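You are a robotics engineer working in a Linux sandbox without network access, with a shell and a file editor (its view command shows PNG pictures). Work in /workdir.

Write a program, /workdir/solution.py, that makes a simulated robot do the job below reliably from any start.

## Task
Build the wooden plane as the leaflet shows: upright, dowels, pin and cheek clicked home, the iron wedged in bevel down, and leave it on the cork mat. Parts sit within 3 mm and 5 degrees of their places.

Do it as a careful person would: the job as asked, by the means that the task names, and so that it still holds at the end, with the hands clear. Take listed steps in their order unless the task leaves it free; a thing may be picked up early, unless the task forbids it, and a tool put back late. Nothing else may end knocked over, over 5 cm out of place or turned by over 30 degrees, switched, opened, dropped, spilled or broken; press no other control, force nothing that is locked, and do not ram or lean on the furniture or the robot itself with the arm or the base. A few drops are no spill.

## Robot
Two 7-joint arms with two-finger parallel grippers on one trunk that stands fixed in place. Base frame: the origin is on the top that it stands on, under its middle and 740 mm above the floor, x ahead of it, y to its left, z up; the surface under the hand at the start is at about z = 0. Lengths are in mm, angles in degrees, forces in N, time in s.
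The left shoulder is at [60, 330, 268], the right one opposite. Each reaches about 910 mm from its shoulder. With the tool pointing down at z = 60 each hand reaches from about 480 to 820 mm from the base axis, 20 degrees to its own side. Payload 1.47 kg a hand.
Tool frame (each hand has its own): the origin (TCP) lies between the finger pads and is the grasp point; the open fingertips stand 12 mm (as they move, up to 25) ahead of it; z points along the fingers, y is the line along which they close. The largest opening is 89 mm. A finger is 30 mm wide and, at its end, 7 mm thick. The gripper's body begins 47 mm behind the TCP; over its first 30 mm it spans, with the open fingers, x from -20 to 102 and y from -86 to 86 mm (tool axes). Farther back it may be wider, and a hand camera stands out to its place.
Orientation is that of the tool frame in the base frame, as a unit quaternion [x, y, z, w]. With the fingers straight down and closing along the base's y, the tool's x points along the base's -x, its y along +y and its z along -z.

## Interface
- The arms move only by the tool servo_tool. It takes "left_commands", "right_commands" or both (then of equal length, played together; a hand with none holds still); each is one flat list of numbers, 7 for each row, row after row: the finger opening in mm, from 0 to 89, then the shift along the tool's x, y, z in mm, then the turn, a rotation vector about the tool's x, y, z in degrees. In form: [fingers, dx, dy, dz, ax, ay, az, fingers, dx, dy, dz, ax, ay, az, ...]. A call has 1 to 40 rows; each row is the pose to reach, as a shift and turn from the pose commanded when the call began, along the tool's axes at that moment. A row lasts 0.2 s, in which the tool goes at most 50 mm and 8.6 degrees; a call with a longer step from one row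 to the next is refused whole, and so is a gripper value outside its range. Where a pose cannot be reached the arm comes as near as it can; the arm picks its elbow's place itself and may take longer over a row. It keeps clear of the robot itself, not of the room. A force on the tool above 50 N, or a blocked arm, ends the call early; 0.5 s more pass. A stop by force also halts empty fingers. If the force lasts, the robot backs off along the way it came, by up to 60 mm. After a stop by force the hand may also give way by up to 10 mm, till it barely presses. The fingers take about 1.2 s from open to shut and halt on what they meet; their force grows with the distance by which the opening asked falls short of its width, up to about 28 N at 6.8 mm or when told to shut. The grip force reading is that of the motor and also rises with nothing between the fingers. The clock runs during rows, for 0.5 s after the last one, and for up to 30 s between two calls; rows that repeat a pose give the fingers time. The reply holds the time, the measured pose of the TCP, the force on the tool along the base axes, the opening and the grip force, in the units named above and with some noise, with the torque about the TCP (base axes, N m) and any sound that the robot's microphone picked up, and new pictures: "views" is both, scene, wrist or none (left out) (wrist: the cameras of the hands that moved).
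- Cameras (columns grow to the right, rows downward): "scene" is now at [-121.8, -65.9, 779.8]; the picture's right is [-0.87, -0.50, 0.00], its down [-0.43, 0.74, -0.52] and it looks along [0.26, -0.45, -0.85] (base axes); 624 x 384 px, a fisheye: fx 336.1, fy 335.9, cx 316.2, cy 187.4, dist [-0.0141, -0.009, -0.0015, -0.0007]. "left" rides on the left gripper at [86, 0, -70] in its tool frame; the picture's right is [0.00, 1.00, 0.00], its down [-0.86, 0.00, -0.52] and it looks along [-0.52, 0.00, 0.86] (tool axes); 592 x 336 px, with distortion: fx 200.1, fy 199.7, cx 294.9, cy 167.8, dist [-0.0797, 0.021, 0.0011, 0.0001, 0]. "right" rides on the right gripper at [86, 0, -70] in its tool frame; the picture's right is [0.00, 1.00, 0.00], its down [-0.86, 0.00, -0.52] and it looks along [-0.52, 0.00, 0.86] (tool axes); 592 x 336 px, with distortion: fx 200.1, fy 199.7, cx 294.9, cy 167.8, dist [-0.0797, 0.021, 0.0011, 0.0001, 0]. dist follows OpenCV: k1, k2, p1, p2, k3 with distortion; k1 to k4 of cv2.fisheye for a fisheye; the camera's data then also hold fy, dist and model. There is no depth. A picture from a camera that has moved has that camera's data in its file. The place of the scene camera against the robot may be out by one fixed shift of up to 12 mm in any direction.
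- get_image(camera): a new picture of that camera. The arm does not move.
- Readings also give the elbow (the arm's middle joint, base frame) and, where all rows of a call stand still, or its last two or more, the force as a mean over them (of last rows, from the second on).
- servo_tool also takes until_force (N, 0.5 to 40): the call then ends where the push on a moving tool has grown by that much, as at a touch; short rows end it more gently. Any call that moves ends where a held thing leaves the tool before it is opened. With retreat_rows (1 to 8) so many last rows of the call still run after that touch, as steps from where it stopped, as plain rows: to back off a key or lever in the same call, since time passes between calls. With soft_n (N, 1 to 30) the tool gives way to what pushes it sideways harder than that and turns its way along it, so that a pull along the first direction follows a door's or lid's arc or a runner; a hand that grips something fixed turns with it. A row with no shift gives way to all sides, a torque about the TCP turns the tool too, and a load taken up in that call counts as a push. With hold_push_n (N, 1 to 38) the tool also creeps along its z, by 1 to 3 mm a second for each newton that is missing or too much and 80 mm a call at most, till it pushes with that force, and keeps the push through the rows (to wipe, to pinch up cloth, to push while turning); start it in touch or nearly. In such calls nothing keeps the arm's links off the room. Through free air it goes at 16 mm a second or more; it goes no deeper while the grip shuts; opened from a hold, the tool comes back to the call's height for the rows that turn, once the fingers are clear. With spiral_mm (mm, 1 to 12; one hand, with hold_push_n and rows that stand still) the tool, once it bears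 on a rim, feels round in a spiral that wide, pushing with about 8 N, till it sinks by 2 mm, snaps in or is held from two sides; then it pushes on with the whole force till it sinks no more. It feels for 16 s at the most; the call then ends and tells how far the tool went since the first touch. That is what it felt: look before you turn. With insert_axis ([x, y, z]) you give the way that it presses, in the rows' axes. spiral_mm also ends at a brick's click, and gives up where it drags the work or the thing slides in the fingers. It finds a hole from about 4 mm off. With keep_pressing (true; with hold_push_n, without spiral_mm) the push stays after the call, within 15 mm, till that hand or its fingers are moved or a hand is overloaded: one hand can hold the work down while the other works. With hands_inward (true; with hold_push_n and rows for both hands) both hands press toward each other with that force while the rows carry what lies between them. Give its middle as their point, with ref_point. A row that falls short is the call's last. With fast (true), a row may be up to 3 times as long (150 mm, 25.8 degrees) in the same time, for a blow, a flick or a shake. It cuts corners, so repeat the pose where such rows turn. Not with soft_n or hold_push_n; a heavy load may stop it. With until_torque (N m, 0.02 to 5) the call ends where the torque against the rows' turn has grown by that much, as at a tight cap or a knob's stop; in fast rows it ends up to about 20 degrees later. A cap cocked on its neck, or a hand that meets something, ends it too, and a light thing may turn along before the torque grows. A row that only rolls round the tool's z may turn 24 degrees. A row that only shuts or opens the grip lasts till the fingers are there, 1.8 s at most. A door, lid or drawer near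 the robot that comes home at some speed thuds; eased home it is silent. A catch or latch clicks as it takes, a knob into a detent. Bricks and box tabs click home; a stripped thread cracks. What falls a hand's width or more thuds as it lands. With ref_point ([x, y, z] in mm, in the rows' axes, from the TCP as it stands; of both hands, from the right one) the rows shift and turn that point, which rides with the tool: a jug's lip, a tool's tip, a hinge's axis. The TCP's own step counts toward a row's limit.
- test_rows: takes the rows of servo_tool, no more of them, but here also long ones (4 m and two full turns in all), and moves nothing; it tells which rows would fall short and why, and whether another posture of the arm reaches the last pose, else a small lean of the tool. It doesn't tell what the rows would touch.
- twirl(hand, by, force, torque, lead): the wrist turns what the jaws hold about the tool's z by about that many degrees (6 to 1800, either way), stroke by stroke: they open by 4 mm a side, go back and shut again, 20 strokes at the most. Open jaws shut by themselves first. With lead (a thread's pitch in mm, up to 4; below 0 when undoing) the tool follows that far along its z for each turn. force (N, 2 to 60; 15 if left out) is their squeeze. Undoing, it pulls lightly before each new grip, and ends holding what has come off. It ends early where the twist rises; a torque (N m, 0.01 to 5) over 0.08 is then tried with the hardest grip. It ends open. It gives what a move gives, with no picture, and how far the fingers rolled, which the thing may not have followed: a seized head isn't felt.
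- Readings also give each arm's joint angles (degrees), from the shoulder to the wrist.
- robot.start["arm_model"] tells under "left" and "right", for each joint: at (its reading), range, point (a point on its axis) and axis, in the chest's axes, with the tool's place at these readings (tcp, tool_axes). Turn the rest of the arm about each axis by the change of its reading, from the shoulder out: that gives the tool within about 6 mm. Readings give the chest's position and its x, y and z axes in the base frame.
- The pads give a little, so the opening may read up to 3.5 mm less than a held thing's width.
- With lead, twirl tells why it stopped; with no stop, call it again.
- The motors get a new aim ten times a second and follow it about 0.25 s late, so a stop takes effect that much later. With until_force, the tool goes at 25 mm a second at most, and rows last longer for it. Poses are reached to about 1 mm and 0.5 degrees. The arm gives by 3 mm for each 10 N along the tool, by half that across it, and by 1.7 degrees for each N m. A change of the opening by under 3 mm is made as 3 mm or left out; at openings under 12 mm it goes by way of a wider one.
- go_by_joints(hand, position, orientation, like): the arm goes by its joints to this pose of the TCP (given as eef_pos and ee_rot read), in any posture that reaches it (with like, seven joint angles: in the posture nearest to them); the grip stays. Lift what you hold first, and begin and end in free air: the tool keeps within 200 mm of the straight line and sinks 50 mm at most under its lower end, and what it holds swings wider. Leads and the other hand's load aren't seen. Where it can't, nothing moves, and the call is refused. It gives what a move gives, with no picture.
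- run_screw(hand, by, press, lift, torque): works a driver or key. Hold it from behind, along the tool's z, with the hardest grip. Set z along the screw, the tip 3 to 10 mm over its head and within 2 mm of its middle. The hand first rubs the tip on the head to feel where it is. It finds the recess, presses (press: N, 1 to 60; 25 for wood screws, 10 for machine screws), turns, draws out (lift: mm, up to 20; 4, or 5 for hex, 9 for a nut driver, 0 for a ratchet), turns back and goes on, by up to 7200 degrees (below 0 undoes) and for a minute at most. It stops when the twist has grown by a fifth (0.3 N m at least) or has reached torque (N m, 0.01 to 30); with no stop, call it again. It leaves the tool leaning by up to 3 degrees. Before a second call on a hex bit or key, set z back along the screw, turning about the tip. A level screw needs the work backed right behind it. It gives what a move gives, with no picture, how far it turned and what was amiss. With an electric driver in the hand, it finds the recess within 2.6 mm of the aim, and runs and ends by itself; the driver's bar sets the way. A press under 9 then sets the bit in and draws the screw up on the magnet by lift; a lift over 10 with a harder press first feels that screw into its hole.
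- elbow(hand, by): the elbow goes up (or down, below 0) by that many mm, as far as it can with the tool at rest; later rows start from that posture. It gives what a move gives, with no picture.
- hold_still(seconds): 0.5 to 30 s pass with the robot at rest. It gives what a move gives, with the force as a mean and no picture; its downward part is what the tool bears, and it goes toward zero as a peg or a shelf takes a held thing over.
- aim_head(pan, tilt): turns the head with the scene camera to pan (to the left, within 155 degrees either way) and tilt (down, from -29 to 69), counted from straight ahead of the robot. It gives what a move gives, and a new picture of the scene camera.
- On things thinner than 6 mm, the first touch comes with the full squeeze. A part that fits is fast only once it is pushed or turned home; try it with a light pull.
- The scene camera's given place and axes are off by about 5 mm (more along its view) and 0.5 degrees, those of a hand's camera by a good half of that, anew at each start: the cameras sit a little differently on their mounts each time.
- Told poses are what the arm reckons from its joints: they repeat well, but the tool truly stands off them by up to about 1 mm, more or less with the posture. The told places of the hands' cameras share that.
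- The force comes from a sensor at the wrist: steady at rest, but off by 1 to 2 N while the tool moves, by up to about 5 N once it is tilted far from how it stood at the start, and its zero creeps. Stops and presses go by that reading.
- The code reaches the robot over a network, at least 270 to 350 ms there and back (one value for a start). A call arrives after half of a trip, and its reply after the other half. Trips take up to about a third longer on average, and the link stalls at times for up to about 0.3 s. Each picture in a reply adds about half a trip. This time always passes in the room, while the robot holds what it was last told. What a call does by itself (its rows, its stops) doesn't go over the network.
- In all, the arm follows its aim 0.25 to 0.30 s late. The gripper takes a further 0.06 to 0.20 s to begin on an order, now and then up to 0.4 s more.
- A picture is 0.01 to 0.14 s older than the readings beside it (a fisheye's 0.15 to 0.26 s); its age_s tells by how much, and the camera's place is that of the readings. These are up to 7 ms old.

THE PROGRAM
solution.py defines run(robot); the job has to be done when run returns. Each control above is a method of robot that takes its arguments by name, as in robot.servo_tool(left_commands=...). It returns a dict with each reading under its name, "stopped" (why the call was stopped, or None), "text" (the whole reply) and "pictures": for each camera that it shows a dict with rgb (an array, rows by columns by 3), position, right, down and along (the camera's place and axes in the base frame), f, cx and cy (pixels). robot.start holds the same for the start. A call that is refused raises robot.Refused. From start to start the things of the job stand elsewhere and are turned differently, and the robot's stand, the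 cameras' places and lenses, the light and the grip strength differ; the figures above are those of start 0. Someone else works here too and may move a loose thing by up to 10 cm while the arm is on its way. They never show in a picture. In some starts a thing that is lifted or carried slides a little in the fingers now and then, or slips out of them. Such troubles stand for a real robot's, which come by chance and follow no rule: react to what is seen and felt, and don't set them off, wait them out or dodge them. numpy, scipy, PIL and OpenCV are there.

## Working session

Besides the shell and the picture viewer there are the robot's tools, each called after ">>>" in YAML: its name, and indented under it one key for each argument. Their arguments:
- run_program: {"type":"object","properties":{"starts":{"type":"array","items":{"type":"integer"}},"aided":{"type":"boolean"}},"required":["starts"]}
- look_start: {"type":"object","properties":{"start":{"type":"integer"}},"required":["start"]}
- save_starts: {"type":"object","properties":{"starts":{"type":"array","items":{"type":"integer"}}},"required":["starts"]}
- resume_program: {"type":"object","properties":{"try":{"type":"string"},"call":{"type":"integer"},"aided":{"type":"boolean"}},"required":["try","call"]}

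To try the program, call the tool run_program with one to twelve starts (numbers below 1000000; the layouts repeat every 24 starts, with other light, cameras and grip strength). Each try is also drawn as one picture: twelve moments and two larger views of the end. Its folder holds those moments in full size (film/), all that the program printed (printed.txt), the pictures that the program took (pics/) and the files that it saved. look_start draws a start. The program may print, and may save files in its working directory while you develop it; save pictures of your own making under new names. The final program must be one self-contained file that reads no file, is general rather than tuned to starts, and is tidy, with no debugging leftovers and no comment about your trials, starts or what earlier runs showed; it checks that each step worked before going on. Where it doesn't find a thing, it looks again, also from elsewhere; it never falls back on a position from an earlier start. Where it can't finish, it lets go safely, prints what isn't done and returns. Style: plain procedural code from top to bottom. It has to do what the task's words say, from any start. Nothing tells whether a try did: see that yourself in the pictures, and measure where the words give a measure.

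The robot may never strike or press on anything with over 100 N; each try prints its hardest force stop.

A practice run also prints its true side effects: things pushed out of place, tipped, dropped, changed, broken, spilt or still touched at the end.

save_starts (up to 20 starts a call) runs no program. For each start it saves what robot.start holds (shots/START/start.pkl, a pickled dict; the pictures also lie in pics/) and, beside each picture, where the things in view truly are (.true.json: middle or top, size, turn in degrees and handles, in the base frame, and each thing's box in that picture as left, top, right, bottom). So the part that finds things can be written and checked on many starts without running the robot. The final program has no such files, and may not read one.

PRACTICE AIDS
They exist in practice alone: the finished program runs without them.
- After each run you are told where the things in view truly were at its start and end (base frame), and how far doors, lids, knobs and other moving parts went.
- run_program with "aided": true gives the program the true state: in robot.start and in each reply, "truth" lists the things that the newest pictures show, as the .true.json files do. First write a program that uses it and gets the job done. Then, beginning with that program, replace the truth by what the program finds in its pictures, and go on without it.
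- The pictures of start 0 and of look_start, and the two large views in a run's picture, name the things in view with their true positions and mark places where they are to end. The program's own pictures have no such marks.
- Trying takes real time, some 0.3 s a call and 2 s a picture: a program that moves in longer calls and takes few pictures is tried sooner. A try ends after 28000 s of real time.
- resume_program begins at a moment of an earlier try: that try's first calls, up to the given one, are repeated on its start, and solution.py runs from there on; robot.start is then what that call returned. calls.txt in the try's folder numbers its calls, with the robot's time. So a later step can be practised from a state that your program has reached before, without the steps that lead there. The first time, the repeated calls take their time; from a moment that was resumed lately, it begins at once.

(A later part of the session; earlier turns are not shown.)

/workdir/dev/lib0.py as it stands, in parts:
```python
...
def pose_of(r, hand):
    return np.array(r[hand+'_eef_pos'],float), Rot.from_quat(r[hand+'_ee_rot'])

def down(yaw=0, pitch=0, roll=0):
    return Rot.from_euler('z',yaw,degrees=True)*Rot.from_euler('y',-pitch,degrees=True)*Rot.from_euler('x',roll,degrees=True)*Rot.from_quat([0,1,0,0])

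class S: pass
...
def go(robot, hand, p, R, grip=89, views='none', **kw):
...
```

View /workdir/runs/004_start0/film.png

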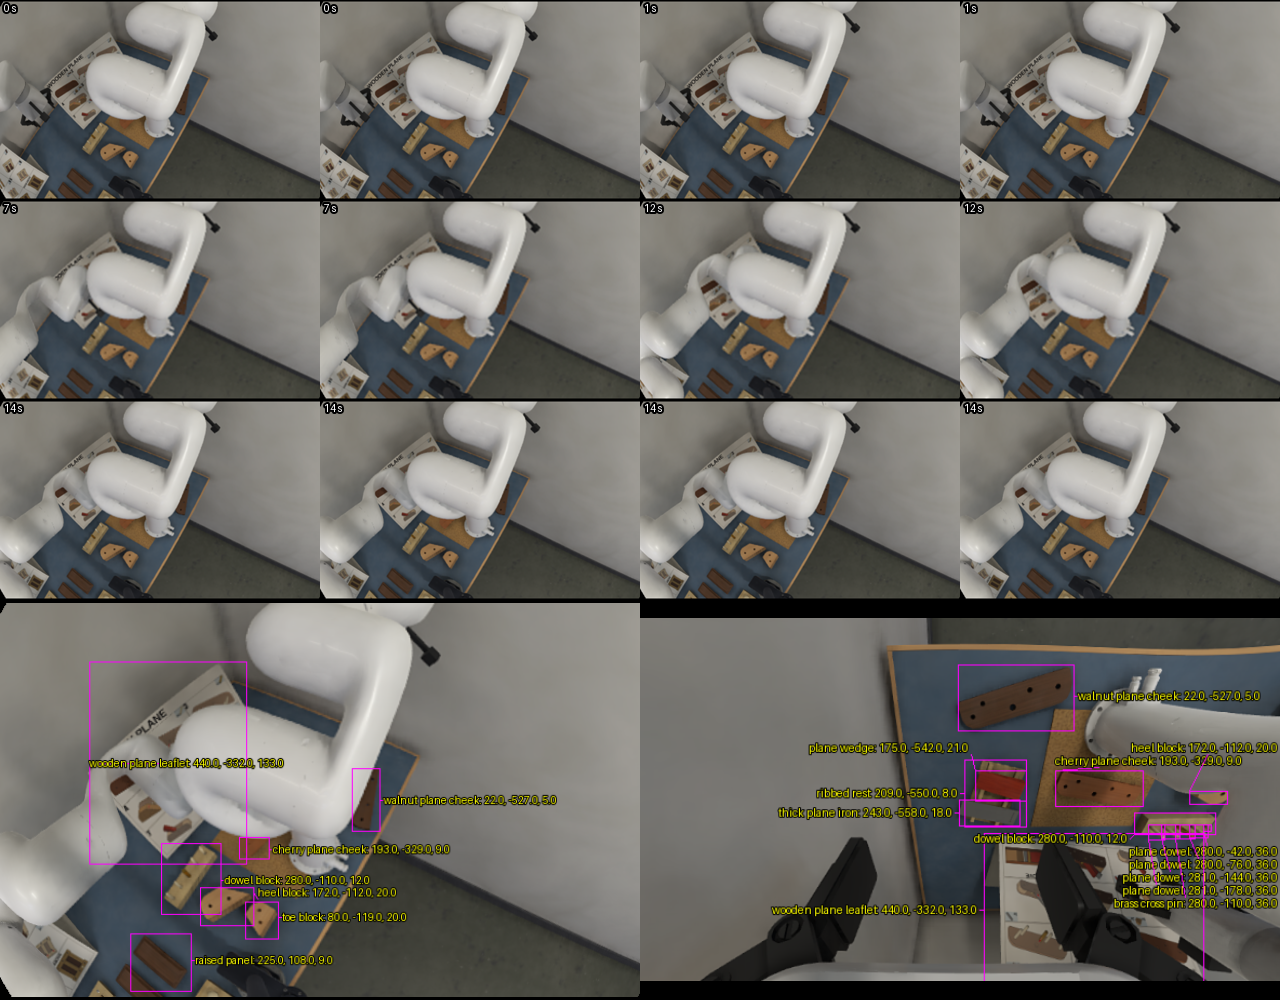

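```bash
cd /workdir; cat > dev/mont.py <<'E'
import sys,cv2,numpy as np
# usage: mont.py out scale cols rot files...
out,scale,cols,rot=sys.argv[1],float(sys.argv[2]),int(sys.argv[3]),int(sys.argv[4])
ims=[]
for f in sys.argv[5:]:
    im=cv2.imread(f)
    if rot: im=cv2.rotate(im,cv2.ROTATE_180)
    im=cv2.resize(im,None,fx=scale,fy=scale,interpolation=cv2.INTER_CUBIC)
    cv2.putText(im,'/'.join(f.split('/')[-3:]),(4,14),0,0.45,(0,255,255),1)
    ims.append(im)
h=max(i.shape[0] for i in ims);w=max(i.shape[1] for i in ims)
rows=-(-len(ims)//cols)
M=np.zeros((rows*h,cols*w,3),np.uint8)
for k,i in enumerate(ims):
    M[(k//cols)*h:(k//cols)*h+i.shape[0],(k%cols)*w:(k%cols)*w+i.shape[1]]=i
cv2.imwrite(out,M)
E
P=runs/004_start0/pics; python3 dev/mont.py /tmp/m.png 1.5 2 1 $P/002_left.png $P/003_left.png $P/004_left.png $P/006_left.png $P/009_left.png $P/011_left.png
```

```text
(no output)
```

View /tmp/m.png

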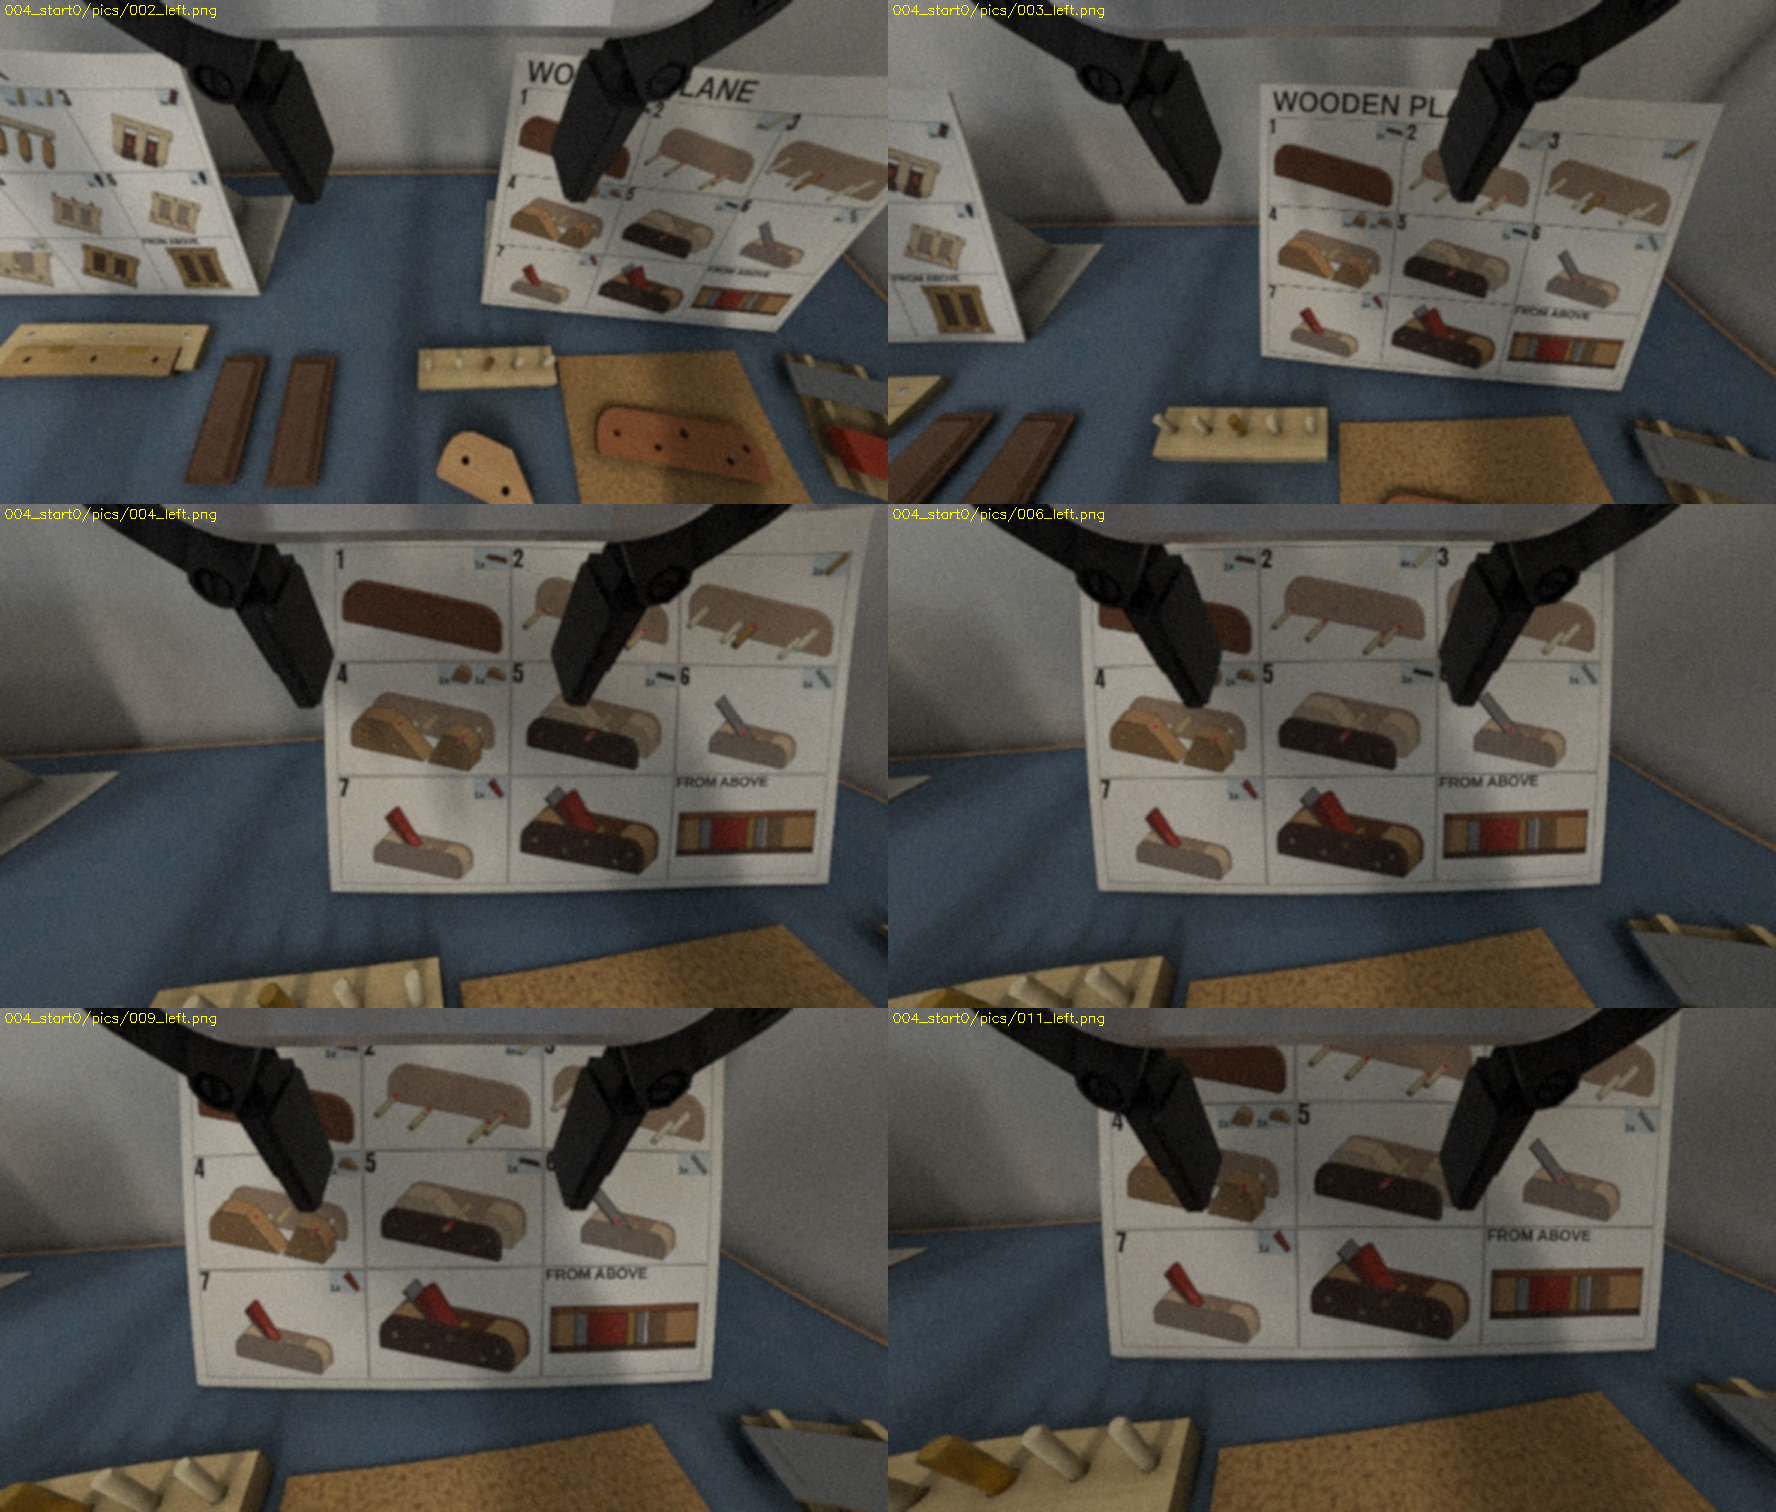

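```bash
cd /workdir; cat > dev/kin.py <<'E'
import numpy as np, pickle
from scipy.spatial.transform import Rotation as Rot
def fk_full(m,q,chest=np.array([0,0,268.])):
    R=np.eye(3); t=np.zeros(3); pts=[];axs=[]
    for p,a,q0,qq in zip(m['point'],m['axis'],m['at'],q):
        p=np.array(p);a=np.array(a)/np.linalg.norm(a)
        pts.append(R@p+t+chest);axs.append(R@a)
        Rj=Rot.from_rotvec(a*np.radians(qq-q0)).as_matrix()
        t=t+R@(p-Rj@p); R=R@Rj
    return R@np.array(m['tcp'])+t+chest, R@np.array(m['tool_axes']).T, np.array(pts), np.array(axs)
if __name__=='__main__':
    np.set_printoptions(precision=2,suppress=True)
    for s in (0,4):
      M=pickle.load(open(f'/workdir/shots/{s}/start.pkl','rb'))['arm_model']
      for h in M:
        p,R,pts,axs=fk_full(M[h],np.zeros(7))
        print(h,p,R.ravel());print(np.hstack([pts,axs]))
E
python3 dev/kin.py
cat dev/lib0.py - > solution.py <<'E'
def test(robot,hand,p,R):
    p0,R0=pose_of(S.r,hand)
    d=R0.inv().apply(np.array(p,float)-p0); v=(R0.inv()*R).as_rotvec(degrees=True)
    r=robot.test_rows(**{hand+'_commands':[30,*map(float,d),*map(float,v)]})
    return r['text']
def run(robot):
    S.r=robot.start
    go(robot,'left',[330,100,350],down(0))
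    go(robot,'right',[200,-560,280],down(-30),views='both')
    go(robot,'right',[280,-430,250],down(-70),views='both')
    go(robot,'right',[280,-330,200],down(-90),grip=30,views='both')
    print(S.r['text'])
    for x in (280,260,240,220,200,180,160):
        for z in (30,90):
            print(x,z,test(robot,'right',[x,-330,z],down(-90)))
E
```

```text
left [ -40.94  329.95 1150.43] [-1. -0.  0.  0. -1.  0.  0.  0.  1.]
[[  60.    330.    268.      0.      0.     -1.  ]
 [  60.    330.    268.     -0.      1.      0.  ]
 [  60.05  330.04  561.04   -0.     -0.     -1.  ]
 [ 112.53  330.01  561.07   -0.      1.      0.  ]
 [  35.05  330.01  903.57   -0.      0.     -1.  ]
 [  35.05  330.01  903.57    0.      1.      0.  ]
 [ -40.94  329.96 1000.63   -0.     -0.     -1.  ]]
right [ -40.96 -330.07 1150.38] [-1. -0. -0.  0. -1.  0. -0.  0.  1.]
[[  60.   -330.    268.      0.      0.      1.  ]
 [  60.   -330.    268.     -0.      1.      0.  ]
 [  60.01 -330.04  560.99    0.     -0.      1.  ]
 [ 112.52 -330.    561.05    0.      1.     -0.  ]
 [  35.04 -329.99  903.6    -0.      0.      1.  ]
 [  35.04 -329.99  903.6     0.      1.     -0.  ]
 [ -40.96 -330.01 1000.58   -0.      0.      1.  ]]
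left [ -40.94  330.   1150.39] [-1. -0. -0.  0. -1.  0. -0.  0.  1.]
[[  60.    330.    268.      0.      0.     -1.  ]
 [  60.    330.    268.      0.      1.      0.  ]
 [  60.01  329.96  560.99    0.     -0.     -1.  ]
 [ 112.48  330.04  561.04    0.      1.     -0.  ]
 [  34.98  330.05  903.56   -0.     -0.     -1.  ]
 [  34.98  330.05  903.56    0.      1.     -0.  ]
 [ -40.97  330.02 1000.59    0.     -0.     -1.  ]]
right [ -41.07 -329.96 1150.32] [-1.  0. -0. -0. -1.  0. -0.  0.  1.]
[[  60.   -330.    268.      0.      0.      1.  ]
 [  60.   -330.    268.      0.      1.      0.  ]
 [  60.01 -330.02  561.06   -0.      0.      1.  ]
 [ 112.49 -329.99  561.09    0.      1.      0.  ]
 [  35.04 -329.99  903.61   -0.     -0.      1.  ]
 [  35.04 -329.99  903.61    0.      1.      0.  ]
 [ -41.   -329.97 1000.52   -0.      0.      1.  ]]
```

>>> run_program:
  starts: [0]

```text
start 0: the program ran to its end; ended at 13 s after 18 calls; force stops 0; side effects: none; picture: runs/005_start0/film.png
truly, at the start (base frame, mm): cork mat top [165.0, -330.0, 4.0], turned -90.0 degrees; cherry plane cheek middle [193.0, -329.0, 9.0], turned -100.0 degrees; heel block middle [172.0, -112.0, 20.0], turned -115.0 degrees; toe block middle [80.0, -119.0, 20.0], turned -89.0 degrees; thick plane iron middle [243.0, -558.0, 18.0], turned -104.0 degrees; plane wedge middle [175.0, -542.0, 21.0], turned -104.0 degrees; plane dowel middle [280.0, -42.0, 36.0], turned -89.0 degrees; plane dowel middle [280.0, -76.0, 36.0], turned -89.0 degrees; plane dowel middle [281.0, -144.0, 36.0], turned -89.0 degrees; plane dowel middle [281.0, -178.0, 36.0], turned -89.0 degrees; brass cross pin middle [280.0, -110.0, 36.0], turned -89.0 degrees; walnut plane cheek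 middle [22.0, -527.0, 5.0], turned -72.0 degrees; dowel block middle [280.0, -110.0, 12.0], turned -89.0 degrees; ribbed rest middle [209.0, -550.0, 8.0], turned -104.0 degrees; raised panel middle [225.0, 108.0, 9.0], turned -90.0 degrees; wooden plane leaflet middle [440.0, -332.0, 133.0], turned -97.0 degrees
truly, at the end (base frame, mm): cork mat top [165.0, -330.0, 4.0], turned -90.0 degrees; cherry plane cheek middle [193.0, -329.0, 9.0], turned -100.0 degrees; heel block middle [172.0, -112.0, 20.0], turned -115.0 degrees; toe block middle [80.0, -119.0, 20.0], turned -89.0 degrees; thick plane iron middle [243.0, -558.0, 18.0], turned -104.0 degrees; plane wedge middle [175.0, -542.0, 21.0], turned -104.0 degrees; plane dowel middle [280.0, -42.0, 36.0], turned -89.0 degrees; plane dowel middle [280.0, -76.0, 36.0], turned -89.0 degrees; plane dowel middle [281.0, -144.0, 36.0], turned -89.0 degrees; plane dowel middle [281.0, -178.0, 36.0], turned -89.0 degrees; brass cross pin middle [280.0, -110.0, 36.0], turned -89.0 degrees; walnut plane cheek middle [22.0, -527.0, 5.0], turned -72.0 degrees; wooden plane leaflet middle [440.0, -332.0, 133.0], turned -97.0 degrees; ribbed rest middle [209.0, -550.0, 8.0], turned -104.0 degrees; dowel block middle [280.0, -110.0, 12.0], turned -89.0 degrees; raised panel middle [225.0, 108.0, 9.0], turned -90.0 degrees
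oulder); short by 128.0 mm and 6.0 degrees; another posture of the arm reaches the last pose)
260 30 right hand would fall short: row 1 (row 1: joint 2, 7 at its end (1 is at the shoulder); short by 188.0 mm and 7.0 degrees; another posture of the arm reaches the last pose)
260 90 right hand would fall short: row 1 (row 1: joint 2, 7 at its end (1 is at the shoulder); short by 130.0 mm and 6.0 degrees; another posture of the arm reaches the last pose)
240 30 right hand would fall short: row 1 (row 1: joint 2, 7 at its end (1 is at the shoulder); short by 191.0 mm and 7.0 degrees; another posture of the arm reaches the last pose)
240 90 right hand would fall short: row 1 (row 1: joint 2, 7 at its end (1 is at the shoulder); short by 134.0 mm and 6.0 degrees; another posture of the arm reaches the last pose)
220 30 right hand would fall short: row 1 (row 1: joint 2, 7 at its end (1 is at the shoulder); short by 196.0 mm and 7.0 degrees; another posture of the arm reaches the last pose)
220 90 right hand would fall short: row 1 (row 1: joint 2, 7 at its end (1 is at the shoulder); short by 141.0 mm and 6.0 degrees; another posture of the arm reaches the last pose)
200 30 right hand would fall short: row 1 (row 1: joint 2, 7 at its end (1 is at the shoulder); short by 203.0 mm and 6.0 degrees; no clear posture reaches the last pose from here; it does with the tool turned by [0.0, 15.0, 0.0] degrees about the base axes)
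200 90 right hand would fall short: row 1 (row 1: joint 2, 7 at its end (1 is at the shoulder); short by 149.0 mm and 7.0 degrees; another posture of the arm reaches the last pose)
180 30 right hand would fall short: row 1 (row 1: joint 2, 7 at its end (1 is at the shoulder); short by 210.0 mm and 6.0 degrees; no clear posture reaches the last pose from here; it does with the tool turned by [0.0, 30.0, 0.0] degrees about the base axes)
180 90 right hand would fall short: row 1 (row 1: joint 2, 7 at its end (1 is at the shoulder); short by 161.0 mm and 7.0 degrees; no clear posture reaches the last pose from here; it does with the tool turned by [0.0, 30.0, 0.0] degrees about the base axes)
160 30 right hand would fall short: row 1 (row 1: joint 2, 7 at its end (1 is at the shoulder); short by 220.0 mm and 6.0 degrees; no clear posture reaches the last pose from here)
160 90 right hand would fall short: row 1 (row 1: joint 2, 7 at its end (1 is at the shoulder); short by 173.0 mm and 7.0 degrees; no clear posture reaches the last pose from here)
```

```bash
cd /workdir/runs/005_start0; cut -c1-330 printed.txt | head -32; ls pics; cd /workdir;  P=runs/005_start0/pics; python3 dev/mont.py /tmp/m.png 1.3 2 0 $P/00[2-9]*.png
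```

```text
left [330 100 350] -> [329.6, 100.1, 350.4] [39.4, -23.9, 0.8, 120.2, 0.3, 83.7, -140.0] None err 0.2
right [ 200 -560  280] -> [199.8, -559.5, 279.9] [-82.4, -44.7, 17.4, 143.6, 12.1, 80.0, 138.1] None err 0.2
right [ 280 -430  250] -> [280.2, -430.2, 250.1] [-95.9, -76.8, 41.8, 147.6, 41.6, 101.4, 175.4] None err 0.3
right [ 280 -330  200] -> [280.1, -360.3, 215.9] [-115.6, -115.7, 37.1, 149.3, 53.7, 137.7, 175.3] None err 6.2
time: 8.3
left_eef_pos: [329.8, 99.9, 350.4]
left_ee_rot: [0.001, 1.0, -0.001, 0.001]
left_wrist_force: [0.0, 0.1, -0.2]
left_wrist_torque: [-0.02, 0.01, -0.01]
left_width: 88.8
left_grip_force: 0.1
left_joint angles: [39.4, -23.9, 0.8, 120.1, 0.3, 83.6, -140.0]
left_elbow: [5.0, 374.2, 557.0]
right_eef_pos: [280.1, -360.3, 215.9]
right_ee_rot: [0.668, 0.744, -0.001, -0.001]
right_wrist_force: [0.1, 0.3, 0.2]
right_wrist_torque: [-0.04, 0.0, -0.01]
right_width: 30.0
right_grip_force: 0.1
right_joint angles: [-115.6, -115.7, 37.1, 149.3, 53.7, 137.7, 175.3]
right_elbow: [211.1, -89.0, 179.0]
right hand out of reach, approached as far as the arm can: row 3 (row 3: joint 2, 7 at its end (1 is at the shoulder); short by 34.0 mm and 6.0 degrees)
right joints allow a turn about the tool's z of: [0.0, -30.0]
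chest position: [-0.1, 0.0, 268.1]
chest axes: [[1.0, 0.0, 0.0], [0.0, 1.0, 0.0], [0.0, 0.0, 1.0]]
head pan, tilt: [-59.9, 58.7]
280 30 right hand would fall short: row 1 (row 1: joint 2, 7 at its end (1 is at the shoulder); short by 187.0 mm and 7.0 degrees; another posture of the arm reaches the last pose)
280 90 right hand would fall short: row 1 (row 1: joint 2, 7 at its end (1 is at the shoulder); short by 128.0 mm and 6.0 degrees; another posture of the arm reaches the last pose)
260 30 right hand would fall short: row 1 (row 1: joint 2, 7 at its end (1 is at the shoulder); short by 188.0 mm and 7.0 degrees; another posture of the arm reaches the last pose)
260 90 right hand would fall short: row 1 (row 1: joint 2, 7 at its end (1 is at the shoulder); short by 130.0 mm and 6.0 degrees; another posture of the arm reaches the last pose)
240 30 right hand would fall short: row 1 (row 1: joint 2, 7 at its end (1 is at the shoulder); short by 191.0 mm and 7.0 degrees; another posture of the arm reaches the last pose)
240 90 right hand would fall short: row 1 (row 1: joint 2, 7 at its end (1 is at the shoulder); short by 134.0 mm and 6.0 degrees; another posture of the arm reaches the last pose)
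000_left.json
000_left.png
000_right.json
000_right.png
000_scene.json
000_scene.png
002_right.json
002_right.png
002_scene.json
002_scene.png
003_right.json
003_right.png
003_scene.json
003_scene.png
004_right.json
004_right.png
004_scene.json
004_scene.png
```

View /tmp/m.png

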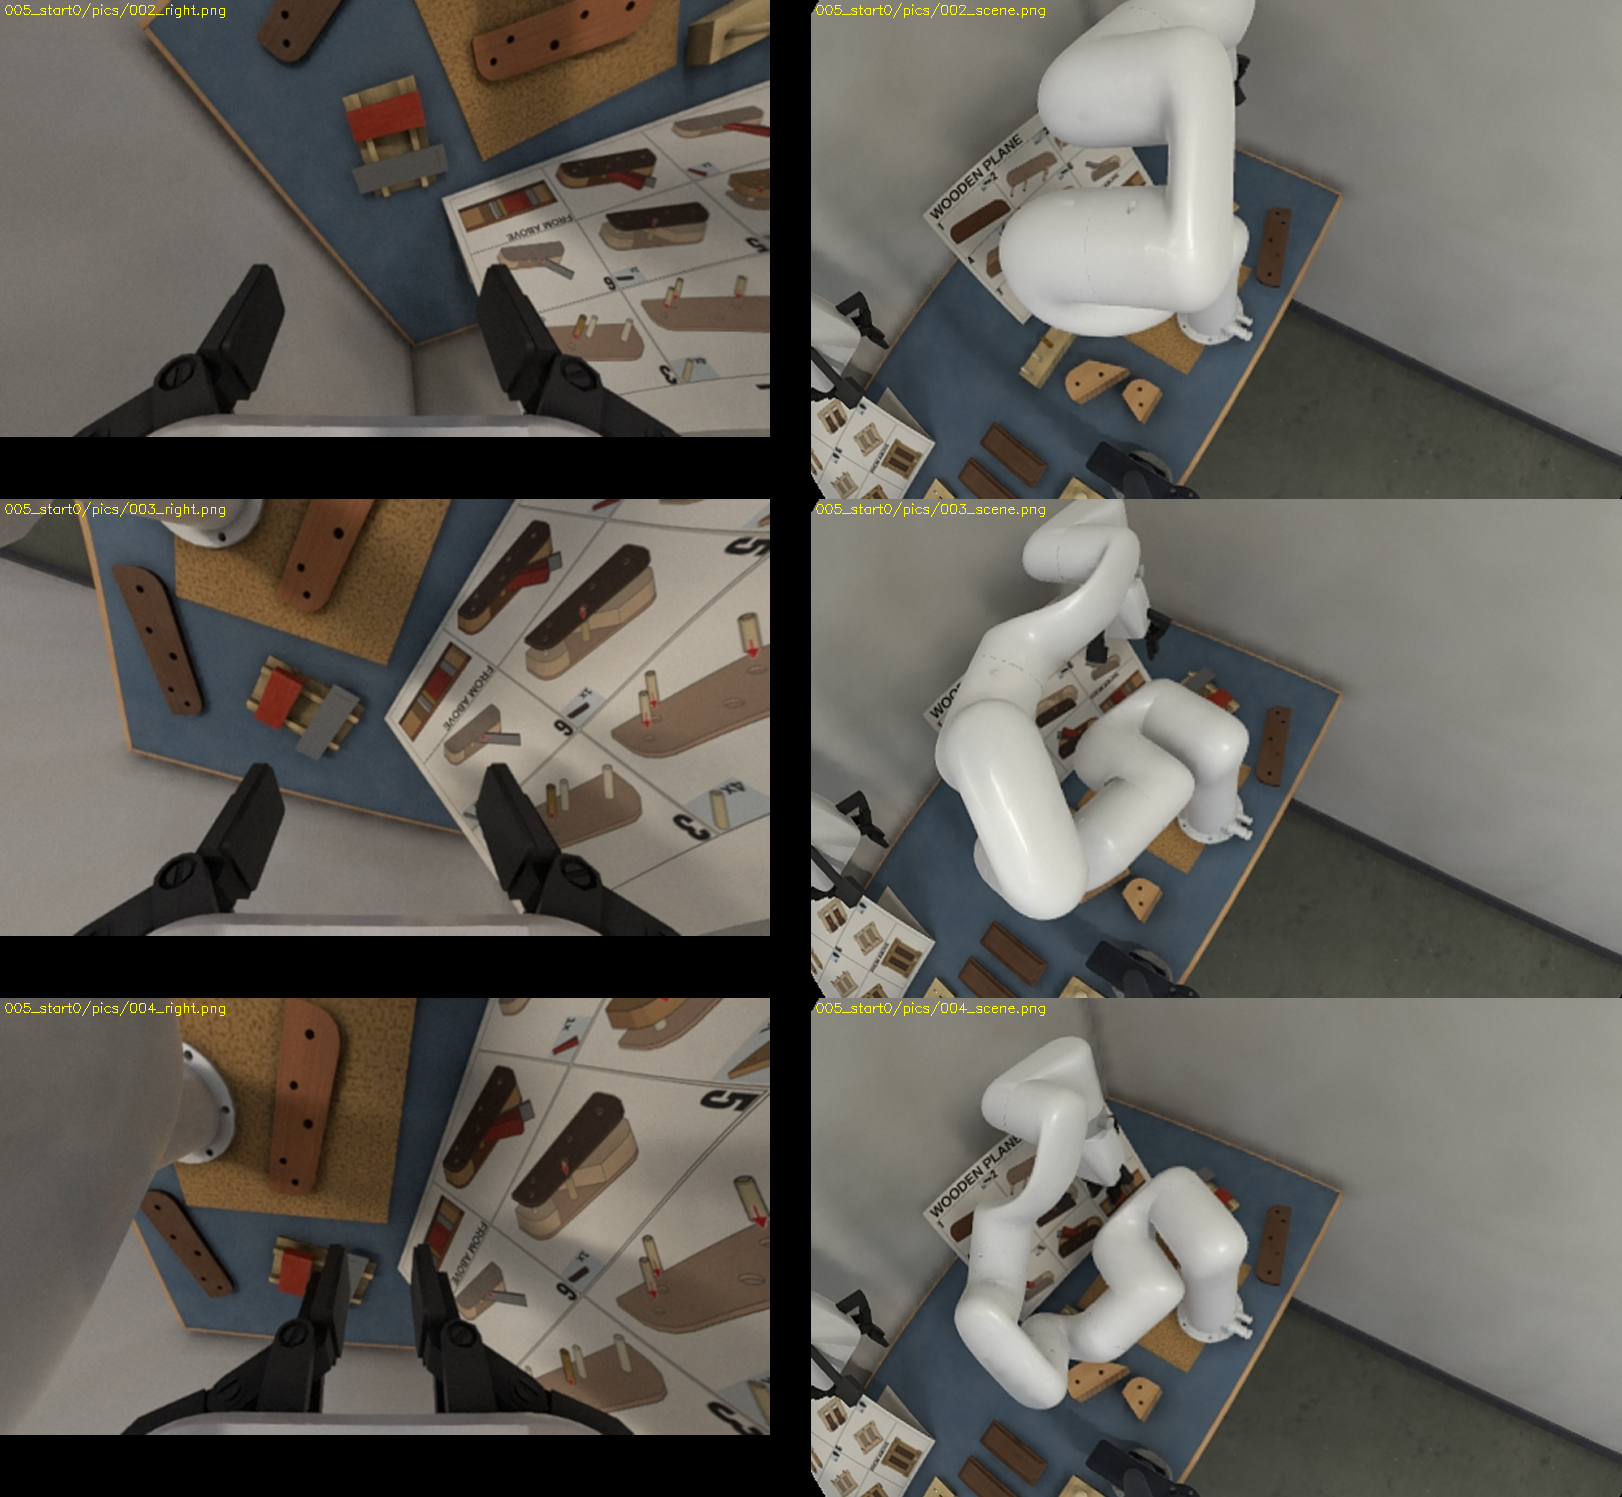

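```bash
cd /workdir; cat >> dev/lib0.py <<'E'

def fk(hand,q):
    m=S.model[hand]
    R=np.eye(3); t=np.zeros(3); pts=[];axs=[]
    chest=np.array([0,0,268.])
    for p,a,q0,qq in zip(m['point'],m['axis'],m['at'],q):
        p=np.array(p);a=np.array(a)/np.linalg.norm(a)
        pts.append(R@p+t+chest);axs.append(R@a)
        Rj=Rot.from_rotvec(a*np.radians(qq-q0)).as_matrix()
        t=t+R@(p-Rj@p); R=R@Rj
    return R@np.array(m['tcp'])+t+chest, Rot.from_matrix(R@np.array(m['tool_axes']).T), np.array(pts), np.array(axs)
def ik(hand,p,R,q3=0,flip=False):
    sg=1 if hand=='right' else -1
    w=np.array(p,float)-R.apply([0,0,247])-[60,-330*sg,268]
    az=np.degrees(np.arctan2(w[1],w[0]))
    q=np.array([sg*az,0,q3,130,160*flip,-20 if flip else 50,0.])
    d=(R*fk(hand,q)[1].inv()).as_rotvec(degrees=True)@fk(hand,q)[3][6]
    q[6]=d
    for it in range(100):
        p1,R1,pts,axs=fk(hand,q)
        e=np.r_[p-p1,200*(R*R1.inv()).as_rotvec()]
        if np.linalg.norm(e)<0.01: break
        J=np.vstack([np.cross(axs,p1-pts).T,200*axs.T]); J[:,2]=0
        dq=np.degrees(J.T@np.linalg.solve(J@J.T+25*np.eye(6),e))
        q+=dq*min(1,15/np.abs(dq).max())
    q[[0,4,6]]=(q[[0,4,6]]+180)%360-180
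    return q,np.linalg.norm(e)
def jgo(robot,hand,p,R,q3=0,flip=False):
    q,e=ik(hand,np.array(p,float),R,q3,flip)
    try:
        S.r=robot.go_by_joints(hand=hand,position=[float(x) for x in p],orientation=[float(x) for x in R.as_quat()],like=[float(x) for x in np.clip(q,-174,174)])
        print('jgo',hand,np.round(p),np.round(q),round(e,1),'->',S.r[hand+'_eef_pos'],S.r[hand+'_joint angles'],S.r['stopped'],S.r['time'])
    except robot.Refused as ex:
        print('jgo refused',np.round(p),np.round(q),ex)
def test(robot,hand,p,R,g=30):
    p0,R0=pose_of(S.r,hand)
    d=R0.inv().apply(np.array(p,float)-p0); v=(R0.inv()*R).as_rotvec(degrees=True)
    r=robot.test_rows(**{hand+'_commands':[g,*map(float,d),*map(float,v)]})
    return r['text'].replace('hand would fall short: row 1 (row 1:','').replace('posture of the arm reaches the last pose','posture')
E
cat dev/lib0.py - > solution.py <<'E'
def run(robot):
    S.r=robot.start; S.model=robot.start['arm_model']
    go(robot,'left',[330,100,350],down(0))
    jgo(robot,'right',[200,-560,300],down(180))
    robot.get_image(camera='right')
    jgo(robot,'right',[260,-480,260],down(-90))
    jgo(robot,'right',[290,-330,260],down(-90))
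    robot.get_image(camera='scene')
    go(robot,'right',[270,-330,150],down(-90),grip=30,views='both')
    for z in (30,70,120,200):
        print('yaw-90',z,test(robot,'right',[150,-330,z],down(-90)))
        print('   ',test(robot,'right',[260,-330,z],down(-90)))
    for yaw in (-135,-180,-45):
        print(yaw,test(robot,'right',[150,-330,30],down(yaw)))
    go(robot,'right',[270,-330,260],down(-90),grip=30)
    jgo(robot,'right',[250,-330,260],down(-90),flip=True)
    robot.get_image(camera='scene')
    go(robot,'right',[250,-330,150],down(-90),grip=30,views='both')
    for z in (30,70,120,200):
        print('yaw-90',z,test(robot,'right',[150,-330,z],down(-90)))
        print('   ',test(robot,'right',[240,-330,z],down(-90)))
    for yaw in (-135,-180,-45):
        print(yaw,test(robot,'right',[150,-330,30],down(yaw)))
    print('.'*1500)
E
```

```text
(no output)
```

>>> run_program:
  starts: [2]

```text
start 2: the program ran to its end; ended at 32 s after 33 calls; force stops 0; side effects: none; picture: runs/006_start2/film.png
truly, at the start (base frame, mm): cork mat top [165.0, -330.0, 4.0], turned -90.0 degrees; cherry plane cheek middle [210.0, -329.0, 9.0], turned -94.0 degrees; heel block middle [191.0, -115.0, 20.0], turned -82.0 degrees; toe block middle [53.0, -147.0, 20.0], turned -92.0 degrees; thick plane iron middle [255.0, -586.0, 18.0], turned -90.0 degrees; plane wedge middle [185.0, -586.0, 21.0], turned -90.0 degrees; plane dowel middle [288.0, -26.0, 36.0], turned -97.0 degrees; plane dowel middle [284.0, -59.0, 36.0], turned -97.0 degrees; plane dowel middle [275.0, -127.0, 36.0], turned -97.0 degrees; plane dowel middle [270.0, -160.0, 36.0], turned -97.0 degrees; brass cross pin middle [279.0, -93.0, 36.0], turned -97.0 degrees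; walnut plane cheek middle [73.0, -600.0, 5.0], turned -80.0 degrees; ribbed rest middle [220.0, -586.0, 8.0], turned -90.0 degrees; dowel block middle [279.0, -93.0, 12.0], turned -97.0 degrees; wooden plane leaflet middle [508.0, -321.0, 133.0], turned -94.0 degrees; raised panel middle [225.0, 108.0, 9.0], turned -90.0 degrees
truly, at the end (base frame, mm): cork mat top [165.0, -330.0, 4.0], turned -90.0 degrees; cherry plane cheek middle [210.0, -329.0, 9.0], turned -94.0 degrees; heel block middle [191.0, -115.0, 20.0], turned -82.0 degrees; toe block middle [53.0, -147.0, 20.0], turned -92.0 degrees; thick plane iron middle [255.0, -586.0, 18.0], turned -90.0 degrees; plane wedge middle [185.0, -586.0, 21.0], turned -90.0 degrees; walnut plane cheek middle [73.0, -600.0, 5.0], turned -80.0 degrees; wooden plane leaflet middle [508.0, -321.0, 133.0], turned -94.0 degrees; dowel block middle [279.0, -93.0, 12.0], turned -97.0 degrees; ribbed rest middle [220.0, -586.0, 8.0], turned -90.0 degrees; raised panel middle [225.0, 108.0, 9.0], turned -90.0 degrees; raised panel middle [225.0, 200.0, 9.0], turned -90.0 degrees; turned door knob middle [65.0, 86.0, 32.0], turned -90.0 degrees; peg block middle [65.0, 145.0, 13.0], turned -90.0 degrees; panelled door leaflet middle [479.0, 420.0, 133.0], turned -90.0 degrees
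by 77.0 mm and 0.0 degrees; no clear posture reaches the last pose from here)
    every row is in reach
yaw-90 70 right  the arm would meet the robot's body; short by 62.0 mm and 0.0 degrees; no clear posture reaches the last pose from here)
    every row is in reach
yaw-90 120 right  the arm would meet the robot's body; short by 45.0 mm and 0.0 degrees; no clear posture reaches the last pose from here)
    every row is in reach
yaw-90 200 right  the arm would meet the robot's body; short by 39.0 mm and 0.0 degrees; no clear posture reaches the last pose from here)
    every row is in reach
-135 right  the arm would meet the robot's body; short by 56.0 mm and 16.0 degrees; no clear posture reaches the last pose from here)
-180 right  the arm would meet the robot's body; short by 57.0 mm and 34.0 degrees; no clear posture reaches the last pose from here)
-45 right  the arm would meet the robot's body; short by 64.0 mm and 18.0 degrees; no clear posture reaches the last pose from here)
.........................................................................................................................................................................................................................................................................................................................................................................................................................................................................................................................................................................................................................................................................................................................................................................................................................................................................................................................................................................................................................................................................................................................................................................................................................................................................................................................................................................................................................................................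...................................................................................................
```

```bash
cd /workdir/runs/006_start2; cut -c1-230 printed.txt | head -32; cd /workdir;  P=runs/006_start2/pics; python3 dev/mont.py /tmp/m.png 1.0 3 0 $(ls $P/*.png | grep -v 000_)
```

```text
left [330 100 350] -> [329.7, 99.9, 349.9] [29.9, -24.2, 8.3, 120.1, 3.4, 83.8, -142.9] None err 0.0
jgo right [ 200 -560  300] [-59. -42.   0. 141.  -0.  81. -59.] 0.0 -> [199.8, -559.8, 300.0] [-59.2, -42.1, 0.4, 140.6, 0.3, 81.4, -59.0] None 6.2
jgo right [ 260 -480  260] [ -37.  -47.    0.  150.   -0.   77. -127.] 0.0 -> [260.0, -480.0, 260.1] [-35.3, -46.7, -1.2, 149.5, -0.9, 77.2, -126.1] None 9.1
jgo right [ 290 -330  260] [ -0. -52.   0. 152.  -0.  80. -90.] 0.0 -> [290.2, -329.9, 260.0] [-0.9, -51.5, 0.7, 151.8, 0.4, 79.7, -90.5] None 10.9
right [ 270 -330  150] -> [269.5, -330.0, 149.5] [-0.1, -54.2, -0.3, 171.0, 0.1, 63.2, -90.3] None err 0.3
yaw-90 30 right  joint 2, 4 at its end (1 is at the shoulder); short by 83.0 mm and 0.0 degrees; no clear posture reaches the last pose from here)
    every row is in reach
yaw-90 70 right  joint 2, 4 at its end (1 is at the shoulder); short by 58.0 mm and 0.0 degrees; no clear posture reaches the last pose from here)
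    every row is in reach
yaw-90 120 right  the arm would meet the robot's body; short by 51.0 mm and 0.0 degrees; no clear posture reaches the last pose from here)
    every row is in reach
yaw-90 200 right  the arm would meet the robot's body; short by 38.0 mm and 0.0 degrees; no clear posture reaches the last pose from here)
    every row is in reach
-135 right  joint 2, 4 at its end (1 is at the shoulder); short by 82.0 mm and 22.0 degrees; no clear posture reaches the last pose from here)
-180 right  joint 2, 4 at its end (1 is at the shoulder); short by 83.0 mm and 43.0 degrees; no clear posture reaches the last pose from here)
-45 right  joint 2, 4 at its end (1 is at the shoulder); short by 82.0 mm and 22.0 degrees; no clear posture reaches the last pose from here)
right [ 270 -330  260] -> [270.1, -329.7, 260.9] [-0.1, -56.6, 0.2, 153.7, 0.1, 82.8, -90.0] None err 0.2
jgo right [ 250 -330  260] [  -0.  -26.    0.  137. -180.  -69.   90.] 0.0 -> [249.9, -329.8, 260.3] [-15.4, -27.0, 10.2, 136.8, -175.2, -69.7, 82.1] None 25.1
right [ 250 -330  150] -> [249.3, -329.6, 149.7] [-16.6, -19.2, 12.9, 149.7, -174.3, -49.3, 81.9] None err 0.1
yaw-90 30 right  the arm would meet the robot's body; short by 77.0 mm and 0.0 degrees; no clear posture reaches the last pose from here)
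    every row is in reach
yaw-90 70 right  the arm would meet the robot's body; short by 62.0 mm and 0.0 degrees; no clear posture reaches the last pose from here)
    every row is in reach
yaw-90 120 right  the arm would meet the robot's body; short by 45.0 mm and 0.0 degrees; no clear posture reaches the last pose from here)
    every row is in reach
yaw-90 200 right  the arm would meet the robot's body; short by 39.0 mm and 0.0 degrees; no clear posture reaches the last pose from here)
    every row is in reach
-135 right  the arm would meet the robot's body; short by 56.0 mm and 16.0 degrees; no clear posture reaches the last pose from here)
-180 right  the arm would meet the robot's body; short by 57.0 mm and 34.0 degrees; no clear posture reaches the last pose from here)
-45 right  the arm would meet the robot's body; short by 64.0 mm and 18.0 degrees; no clear posture reaches the last pose from here)
......................................................................................................................................................................................................................................
```

View /tmp/m.png

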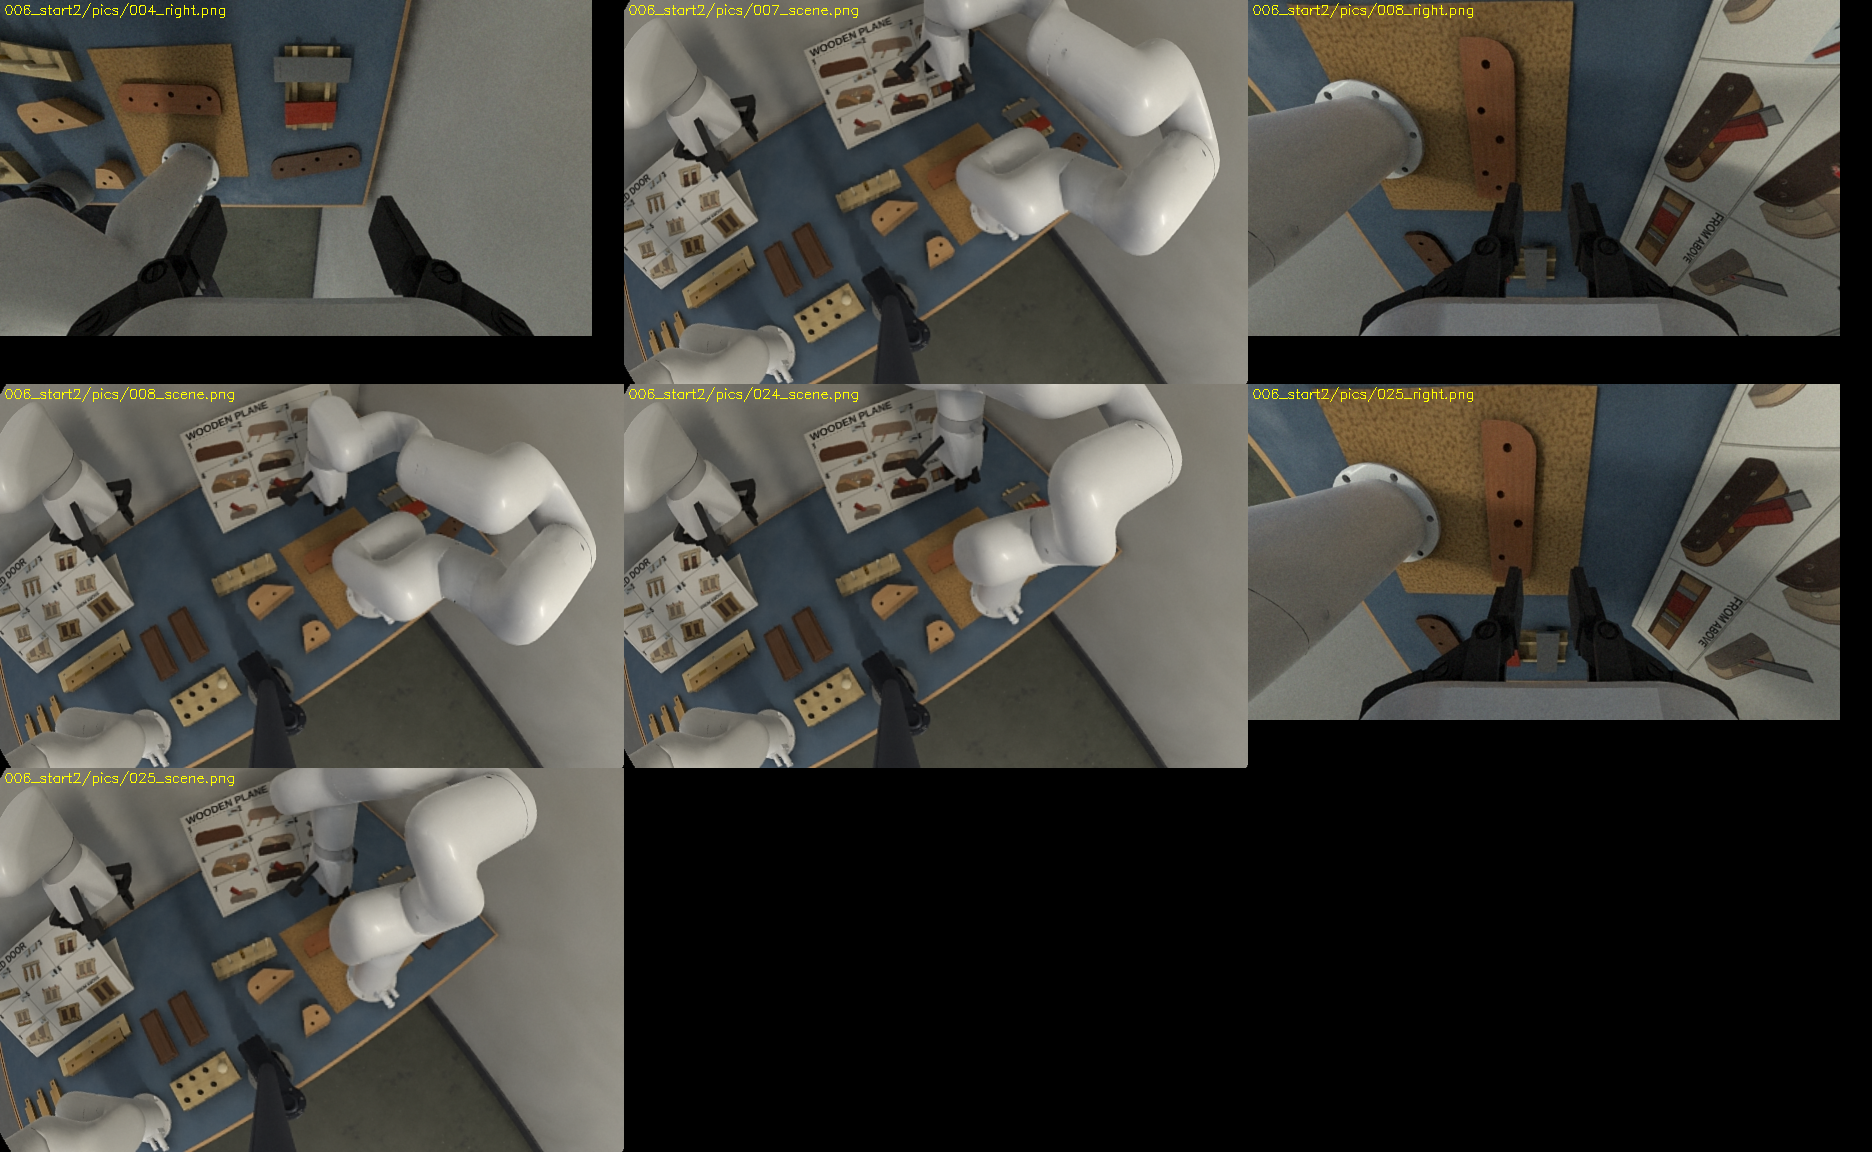

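```bash
cd /workdir; cat >> dev/lib0.py <<'E'
def campose(target,az,phi,dist):
    R=down(az,phi-31.15)
    d=R.apply([-0.517,0,0.856])
    return np.array(target)-dist*d-R.apply([86,0,-70]),R
E
cat dev/lib0.py - > solution.py <<'E'
def view(robot,t,az,phi,dist,hand='right'):
    p,R=campose(t,az,phi,dist)
    go(robot,hand,p,R,views='wrist')
def run(robot):
    S.r=robot.start; S.model=robot.start['arm_model']
    go(robot,'left',[330,150,400],down(0))
    jgo(robot,'right',[200,-600,260],down(180))
    view(robot,[73,-600,9],180,25,200)
    view(robot,[73,-600,9],180,25,150)
    go(robot,'right',[200,-600,140],down(180))
    view(robot,[255,-586,20],180,15,140)
    view(robot,[185,-586,20],180,15,150)
    view(robot,[255,-586,20],180,60,160)
    view(robot,[185,-586,20],180,60,170)
    go(robot,'right',[250,-600,150],down(180))
    view(robot,[220,-586,20],90,15,170)
    view(robot,[220,-600,20],90,50,170)
    go(robot,'right',[250,-600,150],down(90))
    go(robot,'right',[250,-600,150],down(180))
    view(robot,[220,-570,20],270,30,170)
    view(robot,[255,-540,18],270,45,145)
    go(robot,'right',[280,-500,200],down(225))
    go(robot,'right',[290,-330,200],down(180))
    view(robot,[210,-329,13],180,45,170)
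    go(robot,'right',[290,-330,100],down(180),views='wrist')
    go(robot,'right',[290,-200,150],down(180),views='wrist')
    view(robot,[279,-93,50],180,25,160)
    view(robot,[191,-115,40],180,15,160)
    view(robot,[191,-115,30],200,45,180)
    go(robot,'right',[190,-100,140],down(180),views='wrist')
    go(robot,'right',[100,-100,130],down(225),views='wrist')
    view(robot,[53,-147,40],270,40,170)
    view(robot,[191,-115,40],270,20,170)
    print('.'*1500)
E
```

```text
(no output)
```

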